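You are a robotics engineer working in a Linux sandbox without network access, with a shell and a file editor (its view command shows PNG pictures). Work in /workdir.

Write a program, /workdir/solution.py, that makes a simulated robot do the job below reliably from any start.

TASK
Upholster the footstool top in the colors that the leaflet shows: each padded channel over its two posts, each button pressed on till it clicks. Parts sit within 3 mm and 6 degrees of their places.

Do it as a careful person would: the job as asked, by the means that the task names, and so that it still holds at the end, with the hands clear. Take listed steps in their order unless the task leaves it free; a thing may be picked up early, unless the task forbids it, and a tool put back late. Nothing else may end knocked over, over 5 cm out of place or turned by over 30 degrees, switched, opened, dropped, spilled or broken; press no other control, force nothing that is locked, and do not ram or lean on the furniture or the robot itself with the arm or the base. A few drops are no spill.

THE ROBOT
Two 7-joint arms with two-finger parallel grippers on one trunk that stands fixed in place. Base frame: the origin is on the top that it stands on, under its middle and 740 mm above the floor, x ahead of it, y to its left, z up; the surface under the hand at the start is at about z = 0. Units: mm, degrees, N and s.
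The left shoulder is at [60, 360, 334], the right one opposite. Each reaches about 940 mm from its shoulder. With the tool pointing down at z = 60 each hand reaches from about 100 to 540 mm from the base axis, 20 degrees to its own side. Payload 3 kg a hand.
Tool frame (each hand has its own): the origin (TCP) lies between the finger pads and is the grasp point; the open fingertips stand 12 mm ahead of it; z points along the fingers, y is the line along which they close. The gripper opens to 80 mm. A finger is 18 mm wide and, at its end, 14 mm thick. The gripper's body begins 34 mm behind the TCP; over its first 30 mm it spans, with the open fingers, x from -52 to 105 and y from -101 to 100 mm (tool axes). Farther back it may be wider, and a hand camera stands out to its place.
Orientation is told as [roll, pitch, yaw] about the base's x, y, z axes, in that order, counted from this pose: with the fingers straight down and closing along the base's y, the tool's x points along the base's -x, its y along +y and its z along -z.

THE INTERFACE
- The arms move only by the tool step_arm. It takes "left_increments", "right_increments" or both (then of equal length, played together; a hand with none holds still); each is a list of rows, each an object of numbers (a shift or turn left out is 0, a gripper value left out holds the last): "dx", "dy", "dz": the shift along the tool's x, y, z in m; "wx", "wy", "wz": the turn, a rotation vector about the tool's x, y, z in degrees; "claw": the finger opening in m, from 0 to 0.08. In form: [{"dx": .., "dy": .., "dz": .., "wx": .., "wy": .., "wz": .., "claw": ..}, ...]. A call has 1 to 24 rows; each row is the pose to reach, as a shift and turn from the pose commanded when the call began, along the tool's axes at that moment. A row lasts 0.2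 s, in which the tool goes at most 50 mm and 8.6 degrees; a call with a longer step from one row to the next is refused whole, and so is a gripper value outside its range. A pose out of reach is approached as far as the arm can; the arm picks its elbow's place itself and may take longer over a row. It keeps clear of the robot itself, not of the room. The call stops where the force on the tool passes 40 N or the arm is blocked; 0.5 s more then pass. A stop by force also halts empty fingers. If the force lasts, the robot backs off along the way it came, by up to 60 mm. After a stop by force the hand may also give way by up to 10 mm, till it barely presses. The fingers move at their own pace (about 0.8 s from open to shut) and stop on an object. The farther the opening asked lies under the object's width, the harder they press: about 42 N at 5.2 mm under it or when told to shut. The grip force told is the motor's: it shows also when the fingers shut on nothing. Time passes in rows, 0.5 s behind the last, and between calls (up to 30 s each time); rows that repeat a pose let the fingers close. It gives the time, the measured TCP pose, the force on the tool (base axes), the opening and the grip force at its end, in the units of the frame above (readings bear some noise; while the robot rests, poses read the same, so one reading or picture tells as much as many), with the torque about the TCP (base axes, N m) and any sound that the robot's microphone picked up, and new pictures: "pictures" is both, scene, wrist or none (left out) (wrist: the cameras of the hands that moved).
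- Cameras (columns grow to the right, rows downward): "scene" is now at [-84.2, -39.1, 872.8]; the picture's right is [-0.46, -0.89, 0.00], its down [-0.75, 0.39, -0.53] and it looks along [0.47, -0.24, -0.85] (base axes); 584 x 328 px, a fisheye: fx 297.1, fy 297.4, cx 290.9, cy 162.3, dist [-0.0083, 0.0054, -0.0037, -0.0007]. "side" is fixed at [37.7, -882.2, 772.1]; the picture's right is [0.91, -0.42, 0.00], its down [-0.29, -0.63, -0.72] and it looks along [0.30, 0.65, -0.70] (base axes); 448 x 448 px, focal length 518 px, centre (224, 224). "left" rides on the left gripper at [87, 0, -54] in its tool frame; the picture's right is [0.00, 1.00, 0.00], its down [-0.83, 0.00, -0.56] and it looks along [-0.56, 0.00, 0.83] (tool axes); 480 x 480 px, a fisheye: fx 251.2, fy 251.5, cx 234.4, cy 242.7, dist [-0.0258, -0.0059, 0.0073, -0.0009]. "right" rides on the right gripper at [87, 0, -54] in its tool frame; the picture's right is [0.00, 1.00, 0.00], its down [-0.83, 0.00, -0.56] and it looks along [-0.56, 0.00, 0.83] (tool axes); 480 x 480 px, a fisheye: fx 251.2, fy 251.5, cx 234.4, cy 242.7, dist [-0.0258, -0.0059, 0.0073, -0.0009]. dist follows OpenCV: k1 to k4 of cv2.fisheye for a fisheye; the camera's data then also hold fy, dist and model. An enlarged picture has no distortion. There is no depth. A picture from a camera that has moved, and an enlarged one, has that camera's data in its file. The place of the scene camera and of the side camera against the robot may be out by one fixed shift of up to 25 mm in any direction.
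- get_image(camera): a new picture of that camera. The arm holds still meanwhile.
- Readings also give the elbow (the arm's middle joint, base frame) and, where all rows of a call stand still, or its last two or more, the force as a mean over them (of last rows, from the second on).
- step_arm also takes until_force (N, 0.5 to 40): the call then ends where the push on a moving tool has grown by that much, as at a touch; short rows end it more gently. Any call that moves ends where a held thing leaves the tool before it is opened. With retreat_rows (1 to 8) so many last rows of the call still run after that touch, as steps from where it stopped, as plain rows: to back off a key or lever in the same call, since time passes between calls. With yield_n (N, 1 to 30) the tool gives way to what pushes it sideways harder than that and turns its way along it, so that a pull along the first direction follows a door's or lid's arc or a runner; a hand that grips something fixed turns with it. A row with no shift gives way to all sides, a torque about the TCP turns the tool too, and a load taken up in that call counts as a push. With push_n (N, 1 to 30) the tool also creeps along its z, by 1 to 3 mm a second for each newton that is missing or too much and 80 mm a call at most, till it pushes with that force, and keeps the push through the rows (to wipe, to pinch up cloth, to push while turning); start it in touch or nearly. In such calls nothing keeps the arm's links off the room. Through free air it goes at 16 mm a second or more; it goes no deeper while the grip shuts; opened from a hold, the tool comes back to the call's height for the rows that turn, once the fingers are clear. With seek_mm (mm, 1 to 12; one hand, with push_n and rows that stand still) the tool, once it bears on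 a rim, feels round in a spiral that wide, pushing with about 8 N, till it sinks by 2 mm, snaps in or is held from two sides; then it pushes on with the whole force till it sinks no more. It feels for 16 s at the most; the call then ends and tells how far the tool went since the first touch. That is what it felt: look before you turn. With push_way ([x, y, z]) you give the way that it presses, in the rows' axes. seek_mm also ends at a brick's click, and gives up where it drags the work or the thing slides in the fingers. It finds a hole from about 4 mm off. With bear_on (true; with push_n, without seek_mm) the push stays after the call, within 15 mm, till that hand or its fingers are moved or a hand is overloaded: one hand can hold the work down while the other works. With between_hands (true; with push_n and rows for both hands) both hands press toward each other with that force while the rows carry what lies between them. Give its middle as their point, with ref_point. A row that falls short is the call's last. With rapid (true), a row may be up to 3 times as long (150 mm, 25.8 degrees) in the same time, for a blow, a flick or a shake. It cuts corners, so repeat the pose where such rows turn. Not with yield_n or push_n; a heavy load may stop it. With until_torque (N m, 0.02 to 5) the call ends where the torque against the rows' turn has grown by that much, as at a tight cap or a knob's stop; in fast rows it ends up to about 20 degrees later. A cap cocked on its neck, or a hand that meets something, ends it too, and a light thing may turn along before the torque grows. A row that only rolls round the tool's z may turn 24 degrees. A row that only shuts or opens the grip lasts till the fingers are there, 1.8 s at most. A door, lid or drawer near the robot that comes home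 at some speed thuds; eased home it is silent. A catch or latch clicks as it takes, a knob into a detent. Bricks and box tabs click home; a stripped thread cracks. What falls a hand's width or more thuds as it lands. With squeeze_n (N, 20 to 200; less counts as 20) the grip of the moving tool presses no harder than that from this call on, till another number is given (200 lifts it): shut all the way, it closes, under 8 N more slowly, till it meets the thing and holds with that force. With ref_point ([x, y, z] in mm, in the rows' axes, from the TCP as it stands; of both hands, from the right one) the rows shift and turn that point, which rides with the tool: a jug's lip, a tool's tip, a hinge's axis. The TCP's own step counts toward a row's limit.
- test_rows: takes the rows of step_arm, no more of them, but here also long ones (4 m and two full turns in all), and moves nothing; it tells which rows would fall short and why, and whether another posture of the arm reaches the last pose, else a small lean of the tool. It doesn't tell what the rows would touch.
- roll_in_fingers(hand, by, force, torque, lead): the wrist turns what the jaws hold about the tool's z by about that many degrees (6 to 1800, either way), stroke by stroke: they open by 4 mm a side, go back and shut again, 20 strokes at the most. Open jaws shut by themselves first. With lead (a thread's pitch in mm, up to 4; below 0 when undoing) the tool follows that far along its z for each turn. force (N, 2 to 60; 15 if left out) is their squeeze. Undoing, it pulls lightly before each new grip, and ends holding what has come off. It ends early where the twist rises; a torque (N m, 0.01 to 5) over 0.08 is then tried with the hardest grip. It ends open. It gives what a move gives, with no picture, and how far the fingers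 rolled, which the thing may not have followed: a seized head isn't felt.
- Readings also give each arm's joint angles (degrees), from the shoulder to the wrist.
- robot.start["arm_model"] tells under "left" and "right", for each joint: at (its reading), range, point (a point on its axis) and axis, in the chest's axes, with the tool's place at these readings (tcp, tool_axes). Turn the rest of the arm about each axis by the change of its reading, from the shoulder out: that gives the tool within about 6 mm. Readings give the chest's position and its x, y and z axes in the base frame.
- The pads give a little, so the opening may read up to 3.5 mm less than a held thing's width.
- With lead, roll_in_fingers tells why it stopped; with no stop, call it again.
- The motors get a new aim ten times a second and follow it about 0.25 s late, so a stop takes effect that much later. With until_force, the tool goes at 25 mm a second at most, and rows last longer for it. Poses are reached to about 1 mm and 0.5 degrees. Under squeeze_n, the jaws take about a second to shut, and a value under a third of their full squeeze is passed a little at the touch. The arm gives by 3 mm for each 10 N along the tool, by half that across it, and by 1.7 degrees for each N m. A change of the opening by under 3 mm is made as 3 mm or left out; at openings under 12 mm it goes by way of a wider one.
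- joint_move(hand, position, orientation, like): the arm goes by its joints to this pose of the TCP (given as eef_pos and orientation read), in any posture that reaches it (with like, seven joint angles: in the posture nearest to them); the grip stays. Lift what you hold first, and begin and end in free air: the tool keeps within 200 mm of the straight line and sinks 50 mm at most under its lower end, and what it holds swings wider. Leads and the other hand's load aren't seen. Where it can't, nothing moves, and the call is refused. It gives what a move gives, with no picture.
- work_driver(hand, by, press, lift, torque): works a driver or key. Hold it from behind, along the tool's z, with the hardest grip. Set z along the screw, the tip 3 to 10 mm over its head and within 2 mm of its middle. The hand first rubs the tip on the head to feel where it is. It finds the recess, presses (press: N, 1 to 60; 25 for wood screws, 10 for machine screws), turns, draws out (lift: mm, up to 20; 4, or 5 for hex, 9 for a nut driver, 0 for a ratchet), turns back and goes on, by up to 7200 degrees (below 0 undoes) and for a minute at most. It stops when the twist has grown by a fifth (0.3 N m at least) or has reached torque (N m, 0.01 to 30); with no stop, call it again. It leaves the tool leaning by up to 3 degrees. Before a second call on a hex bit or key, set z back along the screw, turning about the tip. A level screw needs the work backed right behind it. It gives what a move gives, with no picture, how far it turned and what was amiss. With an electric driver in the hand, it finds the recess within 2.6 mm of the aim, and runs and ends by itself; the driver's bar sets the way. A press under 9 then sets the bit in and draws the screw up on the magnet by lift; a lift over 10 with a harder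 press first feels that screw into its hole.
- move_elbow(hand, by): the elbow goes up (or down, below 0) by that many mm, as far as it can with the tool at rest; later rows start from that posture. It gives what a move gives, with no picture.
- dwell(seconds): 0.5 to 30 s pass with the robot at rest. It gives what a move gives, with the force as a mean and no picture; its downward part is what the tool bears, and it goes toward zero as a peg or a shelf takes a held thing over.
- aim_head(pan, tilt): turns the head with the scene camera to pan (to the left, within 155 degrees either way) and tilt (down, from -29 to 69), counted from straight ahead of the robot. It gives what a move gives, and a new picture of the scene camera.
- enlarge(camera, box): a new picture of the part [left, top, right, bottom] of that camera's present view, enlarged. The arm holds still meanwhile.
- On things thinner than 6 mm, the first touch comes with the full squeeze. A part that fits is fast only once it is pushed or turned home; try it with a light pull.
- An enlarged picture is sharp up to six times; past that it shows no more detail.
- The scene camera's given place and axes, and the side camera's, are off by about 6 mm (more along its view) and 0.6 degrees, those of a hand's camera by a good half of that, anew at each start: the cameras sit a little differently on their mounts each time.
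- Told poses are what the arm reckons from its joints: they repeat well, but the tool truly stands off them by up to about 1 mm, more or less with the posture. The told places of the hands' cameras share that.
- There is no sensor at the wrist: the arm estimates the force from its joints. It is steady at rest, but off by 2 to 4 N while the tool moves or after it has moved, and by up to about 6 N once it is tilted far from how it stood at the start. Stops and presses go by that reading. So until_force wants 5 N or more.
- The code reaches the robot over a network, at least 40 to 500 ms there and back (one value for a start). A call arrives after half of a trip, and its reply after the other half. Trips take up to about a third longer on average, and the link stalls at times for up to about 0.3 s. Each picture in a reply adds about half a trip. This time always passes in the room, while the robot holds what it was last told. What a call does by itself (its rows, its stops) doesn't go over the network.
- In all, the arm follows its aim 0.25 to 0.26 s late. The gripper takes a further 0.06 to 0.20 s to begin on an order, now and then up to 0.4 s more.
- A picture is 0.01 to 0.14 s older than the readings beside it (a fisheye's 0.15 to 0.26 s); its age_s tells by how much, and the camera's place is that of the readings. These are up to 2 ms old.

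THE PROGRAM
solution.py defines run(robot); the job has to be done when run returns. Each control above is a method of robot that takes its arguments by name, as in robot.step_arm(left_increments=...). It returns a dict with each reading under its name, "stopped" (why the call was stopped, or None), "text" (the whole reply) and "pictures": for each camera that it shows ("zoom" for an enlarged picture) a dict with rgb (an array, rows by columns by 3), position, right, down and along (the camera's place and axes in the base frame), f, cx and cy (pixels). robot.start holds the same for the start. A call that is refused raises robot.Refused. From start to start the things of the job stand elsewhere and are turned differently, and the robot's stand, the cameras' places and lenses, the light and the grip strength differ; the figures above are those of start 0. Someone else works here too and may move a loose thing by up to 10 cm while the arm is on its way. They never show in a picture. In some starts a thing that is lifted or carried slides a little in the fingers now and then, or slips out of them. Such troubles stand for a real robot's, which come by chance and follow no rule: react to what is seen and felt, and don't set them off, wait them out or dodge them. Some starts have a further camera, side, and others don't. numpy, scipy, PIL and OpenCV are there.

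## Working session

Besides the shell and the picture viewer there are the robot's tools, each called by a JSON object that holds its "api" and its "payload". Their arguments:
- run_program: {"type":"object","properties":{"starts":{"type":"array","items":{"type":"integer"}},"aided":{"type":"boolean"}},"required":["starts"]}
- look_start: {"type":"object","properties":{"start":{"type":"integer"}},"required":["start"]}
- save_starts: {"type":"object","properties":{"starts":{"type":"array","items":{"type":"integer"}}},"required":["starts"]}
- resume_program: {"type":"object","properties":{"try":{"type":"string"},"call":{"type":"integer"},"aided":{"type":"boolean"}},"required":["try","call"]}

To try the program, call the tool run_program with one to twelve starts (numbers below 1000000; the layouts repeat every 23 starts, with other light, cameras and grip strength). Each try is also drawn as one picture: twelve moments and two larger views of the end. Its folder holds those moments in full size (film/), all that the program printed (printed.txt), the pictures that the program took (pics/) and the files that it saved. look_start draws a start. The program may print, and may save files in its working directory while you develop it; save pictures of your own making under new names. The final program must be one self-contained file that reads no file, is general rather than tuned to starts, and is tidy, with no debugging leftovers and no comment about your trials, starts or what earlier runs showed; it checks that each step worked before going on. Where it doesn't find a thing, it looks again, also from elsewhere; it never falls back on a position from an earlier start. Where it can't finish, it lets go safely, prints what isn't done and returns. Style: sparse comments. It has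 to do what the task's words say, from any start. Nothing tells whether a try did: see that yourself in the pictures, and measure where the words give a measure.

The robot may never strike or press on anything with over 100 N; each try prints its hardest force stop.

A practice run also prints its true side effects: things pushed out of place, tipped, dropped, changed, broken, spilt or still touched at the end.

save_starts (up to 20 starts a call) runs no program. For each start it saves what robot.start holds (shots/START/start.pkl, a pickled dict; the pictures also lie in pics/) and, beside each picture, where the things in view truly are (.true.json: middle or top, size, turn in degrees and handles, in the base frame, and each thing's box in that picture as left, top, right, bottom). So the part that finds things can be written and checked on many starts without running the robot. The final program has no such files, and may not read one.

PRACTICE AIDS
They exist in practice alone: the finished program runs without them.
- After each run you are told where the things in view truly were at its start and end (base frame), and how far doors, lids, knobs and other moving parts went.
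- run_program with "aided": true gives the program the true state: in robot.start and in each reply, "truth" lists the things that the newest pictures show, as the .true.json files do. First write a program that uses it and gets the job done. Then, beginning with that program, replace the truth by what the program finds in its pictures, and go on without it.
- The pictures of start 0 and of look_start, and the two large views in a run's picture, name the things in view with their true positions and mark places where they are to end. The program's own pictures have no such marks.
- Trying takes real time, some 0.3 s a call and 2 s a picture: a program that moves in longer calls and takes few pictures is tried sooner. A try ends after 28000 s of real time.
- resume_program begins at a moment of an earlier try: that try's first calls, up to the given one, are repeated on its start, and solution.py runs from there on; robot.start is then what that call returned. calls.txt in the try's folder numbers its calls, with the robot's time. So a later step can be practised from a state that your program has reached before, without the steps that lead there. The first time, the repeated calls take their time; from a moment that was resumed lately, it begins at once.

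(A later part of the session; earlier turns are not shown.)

View /workdir/v/a.png

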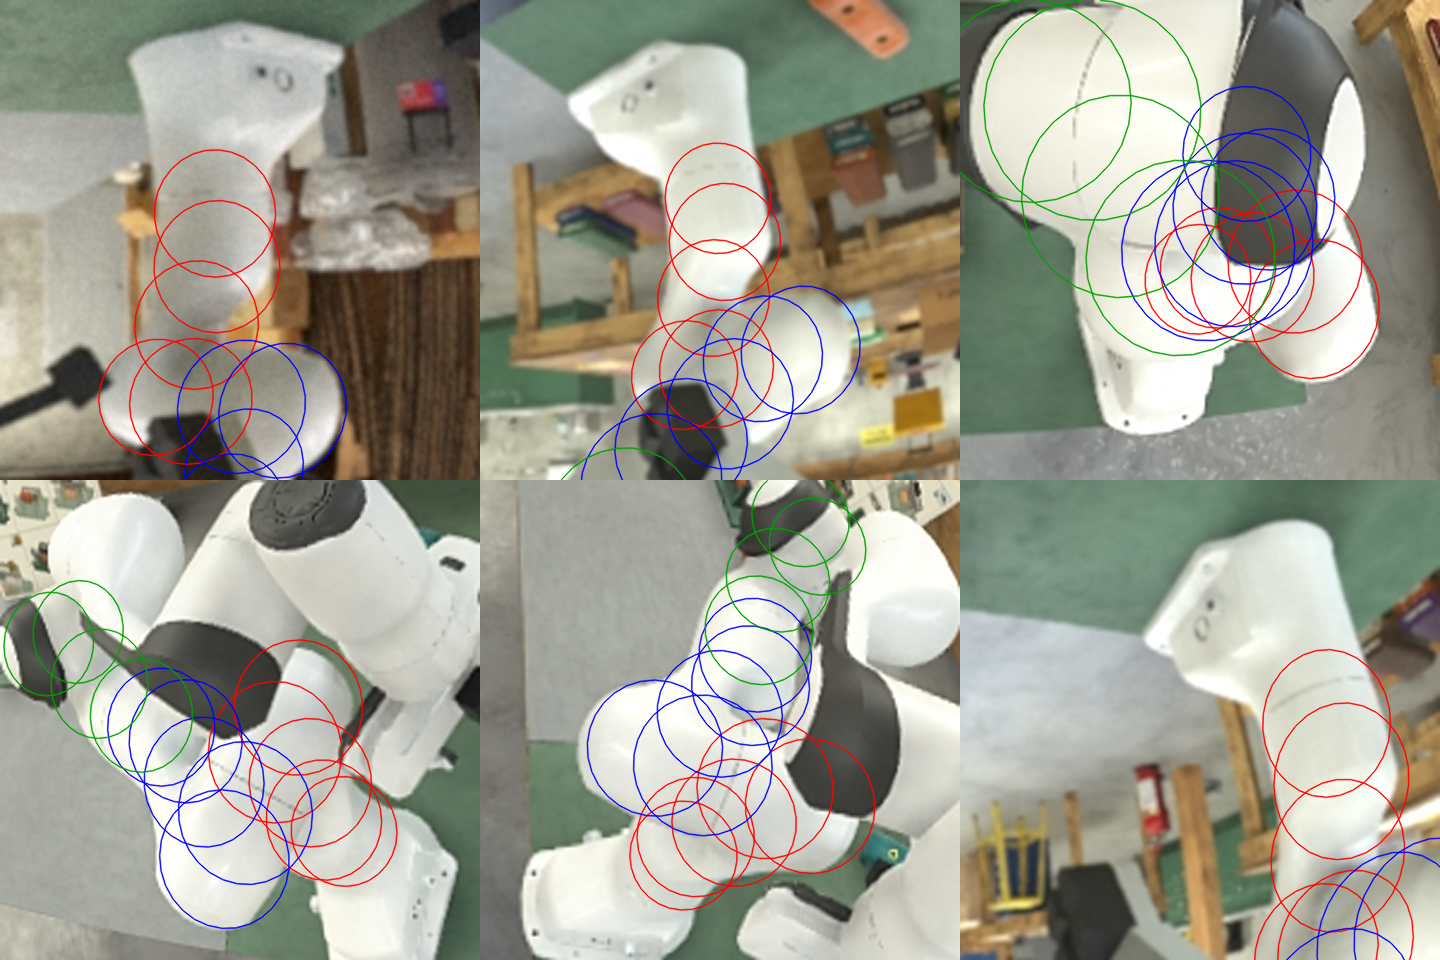

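```bash
cd /workdir; ls; ls dev runs; cat dev/base0.py; cat dev/cam.py; cat dev/kin0.py
```

```text
dev
pics
runs
shots
solution.py
start0
v
dev:
base0.py
cam.py
kin0.py
m1.py
m2.py
m3.py

runs:
003_start8
004_start20
005_start20
006_start20
007_start20
008_start20
009_start20
010_start20
import math, pickle, time
import numpy as np, cv2
from scipy.spatial.transform import Rotation as Rot
DOWN=np.diag([-1.,1.,-1.])
def rz(d): return Rot.from_euler('z',d,degrees=True).as_matrix()
def tool(yaw): return rz(yaw)@DOWN
LOG=[]
class Bot:
    def __init__(s,robot):
        s.r=robot; s.st=dict(robot.start)
    def call(s,name,**kw):
        r=getattr(s.r,name)(**kw)
        s.st.update({k:v for k,v in r.items()})
        return r
    def pose(s,h):
        return np.array(s.st[h+'_eef_pos']), Rot.from_euler('xyz',s.st[h+'_orientation'],degrees=True).as_matrix()@DOWN
    def rows(s,h,way,step=45,turn=8,claw=None,hold=0):
        p0,R0=s.pose(h); p,R=p0,R0; out=[]
        for q,Q in way:
            q=np.array(q,float)
            if np.isscalar(Q): Q=tool(Q)
            w=Rot.from_matrix(R.T@Q).as_rotvec()
            n=max(1,int(math.ceil(max(np.linalg.norm(q-p)/step,np.degrees(np.linalg.norm(w))/turn))))
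            for i in range(1,n+1):
                out.append((p+(q-p)*i/n,R@Rot.from_rotvec(w*i/n).as_matrix()))
            p,R=q,Q
        out+= [out[-1]]*hold
        return out
    def go(s,h,way,step=45,turn=8,claw=None,hold=0,**kw):
        P=s.rows(h,way,step,turn,claw,hold)
        for k in range(0,len(P),20):
            p0,R0=s.pose(h); rows=[]
            for p,R in P[k:k+20]:
                d=R0.T@(p-p0)/1000; w=Rot.from_matrix(R0.T@R).as_rotvec(degrees=True)
                row=dict(dx=d[0],dy=d[1],dz=d[2],wx=w[0],wy=w[1],wz=w[2])
                if claw is not None: row['claw']=claw/1000
                rows.append({a:float(b) for a,b in row.items()})
            r=s.call('step_arm',**{h+'_increments':rows},**kw)
            if r['stopped']: print('STOP',r['stopped']); break
        print(h,'->',np.round(P[-1][0],1),s.st[h+'_eef_pos'],s.st[h+'_orientation'],s.st[h+'_contact_force'],s.st[h+'_gripper_width'],s.st[h+'_joint angles'],s.st['time'])
        return r
    def shot(s,cam,box=None,tag=''):
        r=s.call('enlarge',camera=cam,box=box) if box else s.call('get_image',camera=cam)
        p=r['pictures']['zoom' if box else cam]
        LOG.append(dict(cam=cam,box=box,tag=tag,pic=p,st={k:v for k,v in s.st.items() if k not in('pictures',)}))
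        return p
def dump(): pickle.dump(LOG,open('log.pkl','wb'))
import numpy as np, cv2, pickle
from scipy.spatial.transform import Rotation as Rot
class View:
    def __init__(s,p):
        s.rgb=p['rgb']; s.c=np.array(p['position'],float)
        A=np.array([p['right'],p['down'],p['along']],float).T
        u,_,vt=np.linalg.svd(A); s.R=u@vt
        s.f=np.array([p['f'],p.get('fy',p['f'])]); s.o=np.array([p['cx'],p['cy']])
        s.k=p['dist'] if p.get('model')=='fisheye' else None
    def project(s,P):
        q=(np.asarray(P,float)-s.c)@s.R
        if s.k is None: return q[...,:2]/q[...,2:]*s.f+s.o
        r=np.hypot(q[...,0],q[...,1])+1e-9; t=np.arctan2(r,q[...,2]); t2=t*t
        d=t*(1+t2*(s.k[0]+t2*(s.k[1]+t2*(s.k[2]+t2*s.k[3]))))
        return q[...,:2]*(d/r)[...,None]*s.f+s.o
    def rays(s,px):
        m=(np.asarray(px,float)-s.o)/s.f
        if s.k is None: q=np.concatenate([m,np.ones(m.shape[:-1]+(1,))],-1)
        else:
            d=np.linalg.norm(m,axis=-1)+1e-9; t=d.copy()
            for _ in range(8):
                t2=t*t; t=d/(1+t2*(s.k[0]+t2*(s.k[1]+t2*(s.k[2]+t2*s.k[3]))))
            q=np.concatenate([m*(np.sin(t)/d)[...,None],np.cos(t)[...,None]],-1)
        q=q@s.R.T; return q/np.linalg.norm(q,axis=-1,keepdims=True)
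    def onz(s,px,z):
        r=s.rays(px); return s.c+r*((z-s.c[2])/r[...,2:])
def tri(vs,pxs):
    A=np.zeros((3,3));b=np.zeros(3)
    for v,p in zip(vs,pxs):
        r=v.rays(p); M=np.eye(3)-np.outer(r,r); A+=M; b+=M@v.c
    return np.linalg.solve(A,b)
def circ(x,y,z,r,n=48):
    a=np.linspace(0,2*np.pi,n); return np.c_[x+r*np.cos(a),y+r*np.sin(a),np.full(n,z)]
def draw(im,v,P,col,k=1,off=(0,0)):
    px=((v.project(P)-off+.5)*k-.5)
    cv2.polylines(im,[np.round(px*16).astype(np.int32)],False,col,1,cv2.LINE_AA,4)
class Chain:
    def __init__(s,m,chest):
        s.at=np.radians(m['at']); s.lo,s.hi=np.radians(m['range']).T
        s.pt=np.array(m['point'])+chest; s.ax=np.array(m['axis']); s.ax/=np.linalg.norm(s.ax,axis=1)[:,None]
        s.tcp=np.array(m['tcp'])+chest; s.R=np.array(m['tool_axes']).T
        s.K=np.array([np.cross(np.eye(3),a) for a in s.ax])
    def frames(s,q):
        n=len(q); R=np.tile(np.eye(3),(n,1,1)); t=np.zeros((n,3)); out=[]
        for j in range(7):
            d=(q[:,j]-s.at[j])[:,None,None]
            M=np.eye(3)+np.sin(d)*s.K[j]+(1-np.cos(d))*(s.K[j]@s.K[j])
            t=t+(R@(s.pt[j]-M@s.pt[j])[...,None])[...,0]; R=R@M; out.append((R,t))
        return out
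    def fk(s,q):
        R,t=s.frames(q)[-1]; return R@s.tcp+t,R@s.R
    def ik(s,q,p,Rt,it=40,margin=.05):
        q=q.copy()
        for _ in range(it):
            F=s.frames(q); R,t=F[-1]; x=R@s.tcp+t
            e=np.c_[p-x,200*Rot.from_matrix(Rt@(R@s.R).transpose(0,2,1)).as_rotvec()]
            A=np.stack([R@s.ax[j] for j,(R,t) in enumerate(F)],1); P=np.stack([R@s.pt[j]+t for j,(R,t) in enumerate(F)],1)
            J=np.concatenate([np.cross(A,x[:,None]-P),200*A],2)
            for k in range(2):
                d=(J@np.linalg.solve(J.transpose(0,2,1)@J+100*np.eye(6),e[...,None]))[...,0]
                J=J*~(((q<=s.lo+margin)&(d<0))|((q>=s.hi-margin)&(d>0)))[...,None]
            d/=np.maximum(1,np.abs(d).max(1,keepdims=True)/.4)
            q=np.clip(q+d,s.lo+margin,s.hi-margin)
        return q,np.linalg.norm(e,axis=1)
```

```bash
cd /workdir; cat dev/m1.py; cat dev/m2.py; cat shots/0/pics/*scene*.true.json | head -c 3000; ls shots/0/pics
```

```text
import sys; sys.path.insert(0,'/workdir/dev')
from cam import *
from scipy.optimize import least_squares
L=pickle.load(open('/workdir/runs/004_start20/log.pkl','rb'))[:12]
DOWN=np.diag([-1.,1.,-1.])
def rz(d): return Rot.from_euler('z',d,degrees=True).as_matrix()
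def posts(x,y,yaw,a,b,z): return np.array([[(i-1.5)*a,j*b,0] for i in range(4) for j in(-1,1)])@rz(yaw).T+[x,y,z]
obs=[]
def ortho(v,c,half,res,z):
    g=np.arange(-half,half+1e-6,res); X,Y=np.meshgrid(c[0]+g,c[1]+g)
    px=v.project(np.dstack([X,Y,np.full_like(X,z)])).astype(np.float32)
    return cv2.remap(v.rgb,px[...,0],px[...,1],cv2.INTER_CUBIC),g
tiles=[]
for n,l in enumerate(L):
    v=View(l['pic']); row=[]
    for k,P in enumerate(posts(274,-26,-2,57,45,50)):
        im,g=ortho(v,P,14,.25,50)
        b=im[...,2].astype(np.float32)
        s=cv2.GaussianBlur(b,(0,0),6)-cv2.GaussianBlur(b,(0,0),14)*.5
        j,i=np.unravel_index(s.argmax(),s.shape)
        t=im[...,::-1].copy()
        if b.min()>0:
            obs.append((n,k,v.project([P[0]+g[i],P[1]+g[j],50]))); cv2.circle(t,(int(i),int(j)),10,(0,0,255),1)
        row.append(t)
    tiles.append(np.vstack(row))
cv2.imwrite('/workdir/v/a.png',np.hstack(tiles))
V=[View(l['pic']) for l in L]
T=[(np.array(l['st']['right_eef_pos']),Rot.from_euler('xyz',l['st']['right_orientation'],degrees=True).as_matrix()@DOWN) for l in L]
C0=[(v.c.copy(),v.R.copy()) for v in V]
for (c,R),(p,Q) in zip(C0,T): print(np.round(Q.T@(c-p),2),np.round(Q.T@R[:,2],4))
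def res(x):
    for v,(c,R) in zip(V,C0): v.c=c+R@x[6:9]; v.R=R@Rot.from_rotvec(x[9:12],degrees=True).as_matrix()
    P=posts(*x[:5],50); return np.concatenate([V[n].onz(px,50)[:2]-P[k][:2] for n,k,px in obs])
r=least_squares(res,[274,-26,-2,57,45,50,0,0,0,0,0,0],loss='soft_l1',f_scale=.3)
print(np.round(r.x,2),np.median(abs(r.fun)))
e=r.fun.reshape(-1,2)
for n in range(12): print(n,np.round(np.median(e[[o[0]==n for o in obs]],0),2),np.round(np.std(e[[o[0]==n for o in obs]],0),2))
pickle.dump((V,r.x),open('/workdir/v/cal20.pkl','wb'))
x=r.x; res(x); B=rz(x[2]); c=np.array([x[0],x[1],0])
rows=[]
for n,cen in((1,(115,-85)),(3,(115,-85)),(5,(0,85)),(9,(120,-85)),(11,(120,-85)),(11,(0,-90)),(4,(0,-90)),(1,(0,-90))):
    v=V[n]; col=[]
    for z in (10,20):
        g=np.arange(-30,30,.25); X,Y=np.meshgrid(cen[0]+g,cen[1]+g)
        px=v.project(np.dstack([X,Y,np.full_like(X,z)])@B.T+c).astype(np.float32)
        im=cv2.remap(v.rgb,px[...,0],px[...,1],cv2.INTER_CUBIC)[...,::-1].copy()
        im=np.clip(255*(im/255.)**.7,0,255).astype(np.uint8)
        for a in (-128.5,128.5,-20,20): 
            u=int((a-cen[0]+30)*4); cv2.line(im,(u,0),(u,240),(255,255,0),1)
        for a in (-100.5,100.5): 
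            u=int((a-cen[1]+30)*4); cv2.line(im,(0,u),(240,u),(255,255,0),1)
        col.append(im)
    rows.append(np.vstack(col))
cv2.imwrite('/workdir/v/a.png',np.hstack(rows))
import sys; sys.path.insert(0,'/workdir/dev')
from cam import *
exec(open('/workdir/dev/base0.py').read()); exec(open('/workdir/dev/kin0.py').read())
# link, x,y,z from shoulder at zero joints (right arm), r
LINKS=np.array([(0,0,0,-180,60),(0,0,0,-130,62),(0,0,-25,-75,62),(0,0,-30,0,62),(0,0,-75,0,60),
(1,0,30,0,62),(1,0,75,0,60),(1,0,25,70,60),(1,0,0,125,60),(1,0,0,175,60),
(2,0,0,220,60),(2,35,25,265,58),(2,82,20,316,56),(2,82,60,316,55),
(3,82,-20,316,56),(3,82,-60,316,55),(3,35,-25,370,56),(3,0,0,415,60),
(4,0,0,475,60),(4,0,45,520,50),(4,0,80,565,36),(4,0,88,605,36),(4,0,90,645,40),(4,0,75,700,56),(4,0,45,700,56),
(5,0,0,700,54),(5,-45,0,690,54),(5,-88,0,660,50),(5,-88,0,710,50)],float)
def spheres(c,q,side):
    F0=c.frames(np.zeros((1,7))); F=c.frames(q); out=[]
    for l,x,y,z,r in LINKS:
        l=int(l); P=c.pt[0]+[x,y*side,z]; P=F0[l][0][0].T@(P-F0[l][1][0]); out.append(F[l][0][0]@P+F[l][1][0])
    return np.array(out),LINKS[:,4]
def drawsph(im,v,P,r,k,off=(0,0),col=(0,0,255)):
    d=P-v.c; D=np.linalg.norm(d); d/=D; a=np.cross(d,[.1,.2,1]); a/=np.linalg.norm(a); b=np.cross(d,a); t=np.linspace(0,6.283,30)[:,None]
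    if d@v.R[:,2]>.3: draw(im,v,P+r*(np.cos(t)*a+np.sin(t)*b),col,k,off)
def boxl(lo,hi):
    out=[]
    for ax in range(3):
        o=[a for a in range(3) if a!=ax]
        for i in(lo,hi):
            for j in(lo,hi):
                p=np.zeros((8,3)); p[:,ax]=np.linspace(lo[ax],hi[ax],8); p[:,o[0]]=i[o[0]]; p[:,o[1]]=j[o[1]]; out.append(p)
    return out
if __name__=='__main__':
    out=[]
    for i in (22,5):
        st=pickle.load(open(f'/workdir/shots/{i}/start.pkl','rb')); v=View(st['pictures']['side']); im=cv2.resize(v.rgb[...,::-1],None,fx=1.5,fy=1.5)
        for h,s in(('left',-1),('right',1)):
            c=Chain(st['arm_model'][h],st['chest position'])
            if i==5: print(np.round(c.fk(np.zeros((1,7)))[0],1),np.round(c.fk(np.zeros((1,7)))[1],2))
            for P,r in zip(*spheres(c,c.at[None],s)): drawsph(im,v,P,r,1.5)
            for p in boxl((-154,-95,0),(72,95,10)): draw(im,v,p+[60,-360*s,0],(255,0,0),1.5)
        out.append(im)
    L=pickle.load(open('/workdir/runs/005_start20/log.pkl','rb')); o2=[]
    for k,box in((8,(0,20,160,180)),(11,(0,90,160,250)),(11,(320,130,480,290))):
        v=View(L[k]['pic']); im=cv2.resize(v.rgb[box[1]:box[3],box[0]:box[2],::-1],None,fx=2.8,fy=2.8,interpolation=cv2.INTER_CUBIC)
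        for s in(-1,1):
            for p in boxl((-154,-95,0),(72,95,10))+[circ(0,0,140,58),circ(0,0,10,72),circ(0,0,70,65)]: draw(im,v,p+[60,-360*s,0],(255,0,0),2.8,box[:2])
        o2.append(im)
    L=pickle.load(open('/workdir/runs/006_start20/log.pkl','rb')); o3=[]
    for k,box in((0,(170,230,330,390)),(2,(150,230,310,390)),(4,None)):
        v=View(L[k]['pic']); st=L[k]['st']; p,R=np.array(st['left_eef_pos']),Rot.from_euler('xyz',st['left_orientation'],degrees=True).as_matrix()@DOWN
        kk=2.8 if box else 448/480; box=box or(0,0,480,480)
        im=cv2.resize(v.rgb[box[1]:box[3],box[0]:box[2],::-1],(448,448),interpolation=cv2.INTER_CUBIC); w=st['left_gripper_width']/2
        for b in boxl((-22,-101,-100),(22,101,-34))+boxl((-52,-15,-72),(-35,15,-42))+boxl((80,-15,-78),(112,15,-45))+boxl((-9,w,-5),(9,w+14,12))+boxl((-11,w+12,-34),(11,w+26,-20))+[circ(0,0,-110,45),circ(0,0,-160,45)]: draw(im,v,b@R.T+p,(0,0,255),kk,box[:2])
        o3.append(im)
    cv2.imwrite('/workdir/v/a.png',np.vstack([np.hstack(out),np.hstack(o2),np.hstack(o3)]))
{"time_s": 0.0, "things": [{"name": "footstool board", "centre": [299.0, -185.0, 25.0], "size": [257.0, 201.0, 50.0], "yaw": -2.0, "tilt": 0, "foot_top_z": [0.0, 50.0], "box": [232, 158, 320, 247]}, {"name": "padded channel", "centre": [296.0, 76.0, 16.0], "size": [54.0, 170.0, 32.0], "yaw": -79.0, "tilt": 0, "foot_top_z": [0.0, 32.0], "box": [179, 207, 219, 259]}, {"name": "padded channel", "centre": [556.0, 184.0, 16.0], "size": [54.0, 170.0, 32.0], "yaw": -60.0, "tilt": 0, "foot_top_z": [0.0, 32.0], "box": [133, 162, 171, 197]}, {"name": "padded channel", "centre": [316.0, -472.0, 16.0], "size": [54.0, 170.0, 32.0], "yaw": -108.0, "tilt": 0, "foot_top_z": [0.0, 32.0], "box": [334, 140, 356, 173]}, {"name": "padded channel", "centre":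 [335.0, -364.0, 16.0], "size": [54.0, 170.0, 32.0], "yaw": -87.0, "tilt": 0, "foot_top_z": [0.0, 32.0], "box": [299, 148, 334, 193]}, {"name": "covered button", "centre": [243.0, 172.0, 7.0], "size": [26.0, 26.0, 14.0], "yaw": -81.0, "tilt": 0, "foot_top_z": [0.0, 14.0], "box": [173, 254, 182, 263]}, {"name": "covered button", "centre": [132.0, 184.0, 7.0], "size": [26.0, 26.0, 14.0], "yaw": -68.0, "tilt": 0, "foot_top_z": [0.0, 14.0], "box": [181, 288, 191, 297]}, {"name": "covered button", "centre": [206.0, -8.0, 7.0], "size": [26.0, 26.0, 14.0], "yaw": 95.0, "tilt": 0, "foot_top_z": [0.0, 14.0], "box": [230, 243, 237, 251]}, {"name": "covered button", "centre": [419.0, -12.0, 7.0], "size": [26.0, 26.0, 14.0], "yaw": -166.0, "tilt": 0, "foot_top_z": [0.0, 14.0], "box": [208, 187, 216, 195]}, {"name": "covered button", "centre": [287.0, -575.0, 7.0], "size": [26.0, 26.0, 14.0], "yaw": 114.0, "tilt": 0, "foot_top_z": [0.0, 14.0]}, {"name": "covered button", "centre": [169.0, -335.0, 7.0], "size": [26.0, 26.0, 14.0], "yaw": 79.0, "tilt": 0, "foot_top_z": [0.0, 14.0]}, {"name": "covered button", "centre": [474.0, -587.0, 7.0], "size": [26.0, 26.0, 14.0], "yaw": 21.0, "tilt": 0, "foot_top_z": [0.0, 14.0]}, {"name": "covered button", "centre": [460.0, -437.0, 7.0], "size": [26.0, 26.0, 14.0], "yaw": 103.0, "tilt": 0, "foot_top_z": [0.0, 14.0]}, {"name": "leaflet", "centre": [562.0, -173.0, 133.0], "size": [420.0, 193.0, 265.0], "yaw": -89.0, "tilt": 0, "foot_top_z": [0.0, 265.0], "box": [160, 60, 304, 186]}, {"name": "wiring chart", "centre": [811.0, -150.0, 195.0], "size": [420.0, 183.0, 390.0], "yaw": 90.0, "tilt": 0, "foot_top_z": [0.0, 390.0], "box": [133, 11, 260, 76]}]}000_left.json
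000_left.png
000_left.true.json
000_right.json
000_right.png
000_right.true.json
000_scene.json
000_scene.png
000_scene.true.json
000_side.json
000_side.png
000_side.true.json
```

```bash
cd /workdir; python3 -c "
import cv2,numpy as np,os
out=[]
for i in (0,5,6,7):
    row=[]
    for c in ('scene','side','left','right'):
        f=f'shots/{i}/pics/000_{c}.png'
        im=cv2.imread(f) if os.path.exists(f) else np.zeros((400,400,3),np.uint8)
        im=cv2.resize(im,(int(im.shape[1]*400/im.shape[0]),400)); row.append(im)
    out.append(np.hstack(row))
cv2.imwrite('v/a.png',np.vstack(out))
"; cat solution.py | tail -40; ls runs/004_start20 runs/004_start20/pics runs/005_start20/pics
```

```text
                out.append((p+(q-p)*i/n,R@Rot.from_rotvec(w*i/n).as_matrix()))
            p,R=q,Q
        out+= [out[-1]]*hold
        return out
    def go(s,h,way,step=45,turn=8,claw=None,hold=0,**kw):
        P=s.rows(h,way,step,turn,claw,hold)
        for k in range(0,len(P),20):
            p0,R0=s.pose(h); rows=[]
            for p,R in P[k:k+20]:
                d=R0.T@(p-p0)/1000; w=Rot.from_matrix(R0.T@R).as_rotvec(degrees=True)
                row=dict(dx=d[0],dy=d[1],dz=d[2],wx=w[0],wy=w[1],wz=w[2])
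                if claw is not None: row['claw']=claw/1000
                rows.append({a:float(b) for a,b in row.items()})
            r=s.call('step_arm',**{h+'_increments':rows},**kw)
            if r['stopped']: print('STOP',r['stopped']); break
        print(h,'->',np.round(P[-1][0],1),s.st[h+'_eef_pos'],s.st[h+'_orientation'],s.st[h+'_contact_force'],s.st[h+'_gripper_width'],s.st[h+'_joint angles'],s.st['time'])
        return r
    def shot(s,cam,box=None,tag=''):
        r=s.call('enlarge',camera=cam,box=box) if box else s.call('get_image',camera=cam)
        p=r['pictures']['zoom' if box else cam]
        LOG.append(dict(cam=cam,box=box,tag=tag,pic=p,st={k:v for k,v in s.st.items() if k not in('pictures',)}))
        return p
def dump(): pickle.dump(LOG,open('log.pkl','wb'))
def tr(b):
    r=b.call('get_image',camera='right')
    return [(t['name'][:9],t['centre'],t['tilt']) for t in r['truth'] if np.hypot(t['centre'][0]-290,t['centre'][1])<60]
def run(robot):
    b=Bot(robot); h='right'
    button=robot.start['right_gripper_width']<40
    c=np.array([273.4,-26.3,0])+rz(-2.44)@[28,41.7*button,0]
    yaw,z0,z1=(45,72,60) if button else (87.56,88,66)
    import io,contextlib
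    for off in [(0,0),(1.5,0),(-1.5,0),(0,1.5),(0,-1.5),(2.5,0),(-2.5,0),(0,2.5),(0,-2.5),(3.5,0),(-3.5,0),(0,3.5),(0,-3.5),(5,0),(-5,0)]:
        with contextlib.redirect_stdout(io.StringIO()):
            q=c+[*off,0]
            b.go(h,[(q+[0,0,z0],yaw)],hold=1); b.go(h,[(q+[0,0,z0],yaw)],hold=1); p0=b.pose(h)[0]
            r=b.go(h,[(np.r_[p0[:2],z1],b.pose(h)[1])],step=1.5,until_force=7); p1=b.pose(h)[0]
            t=tr(b)
            b.go(h,[(p1+[0,0,14 if button else 20],yaw)])
        print(off,np.round(p0-c,1),np.round(p1-c,1),bool(r['stopped']),r['right_contact_force'],r.get('heard'),t)
runs/004_start20:
calls.txt
film
film.png
log.pkl
pics
printed.txt
solution.py

runs/004_start20/pics:
000_left.json
000_left.png
000_right.json
000_right.png
000_scene.json
000_scene.png
000_side.json
000_side.png
005_right.json
005_right.png
006_zoom.json
006_zoom.png
008_right.json
008_right.png
010_zoom.json
010_zoom.png
012_right.json
012_right.png
013_zoom.json
013_zoom.png
016_right.json
016_right.png
017_zoom.json
017_zoom.png
019_right.json
019_right.png
020_zoom.json
020_zoom.png
024_right.json
024_right.png
025_zoom.json
025_zoom.png
027_right.json
027_right.png
028_zoom.json
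028_zoom.png
030_right.json
030_right.png
031_zoom.json
031_zoom.png
034_right.json
034_right.png
035_zoom.json
035_zoom.png

runs/005_start20/pics:
000_left.json
000_left.png
000_right.json
000_right.png
000_scene.json
000_scene.png
000_side.json
000_side.png
005_right.json
005_right.png
006_zoom.json
006_zoom.png
008_right.json
008_right.png
009_zoom.json
009_zoom.png
012_right.json
012_right.png
013_zoom.json
013_zoom.png
015_right.json
015_right.png
016_zoom.json
016_zoom.png
020_left.json
020_left.png
021_side.json
021_side.png
024_left.json
024_left.png
026_left.json
026_left.png
029_left.json
029_left.png
030_scene.json
030_scene.png
031_scene.json
031_scene.png
032_scene.json
032_scene.png
033_scene.json
033_scene.png
034_scene.json
034_scene.png
035_scene.json
035_scene.png
```

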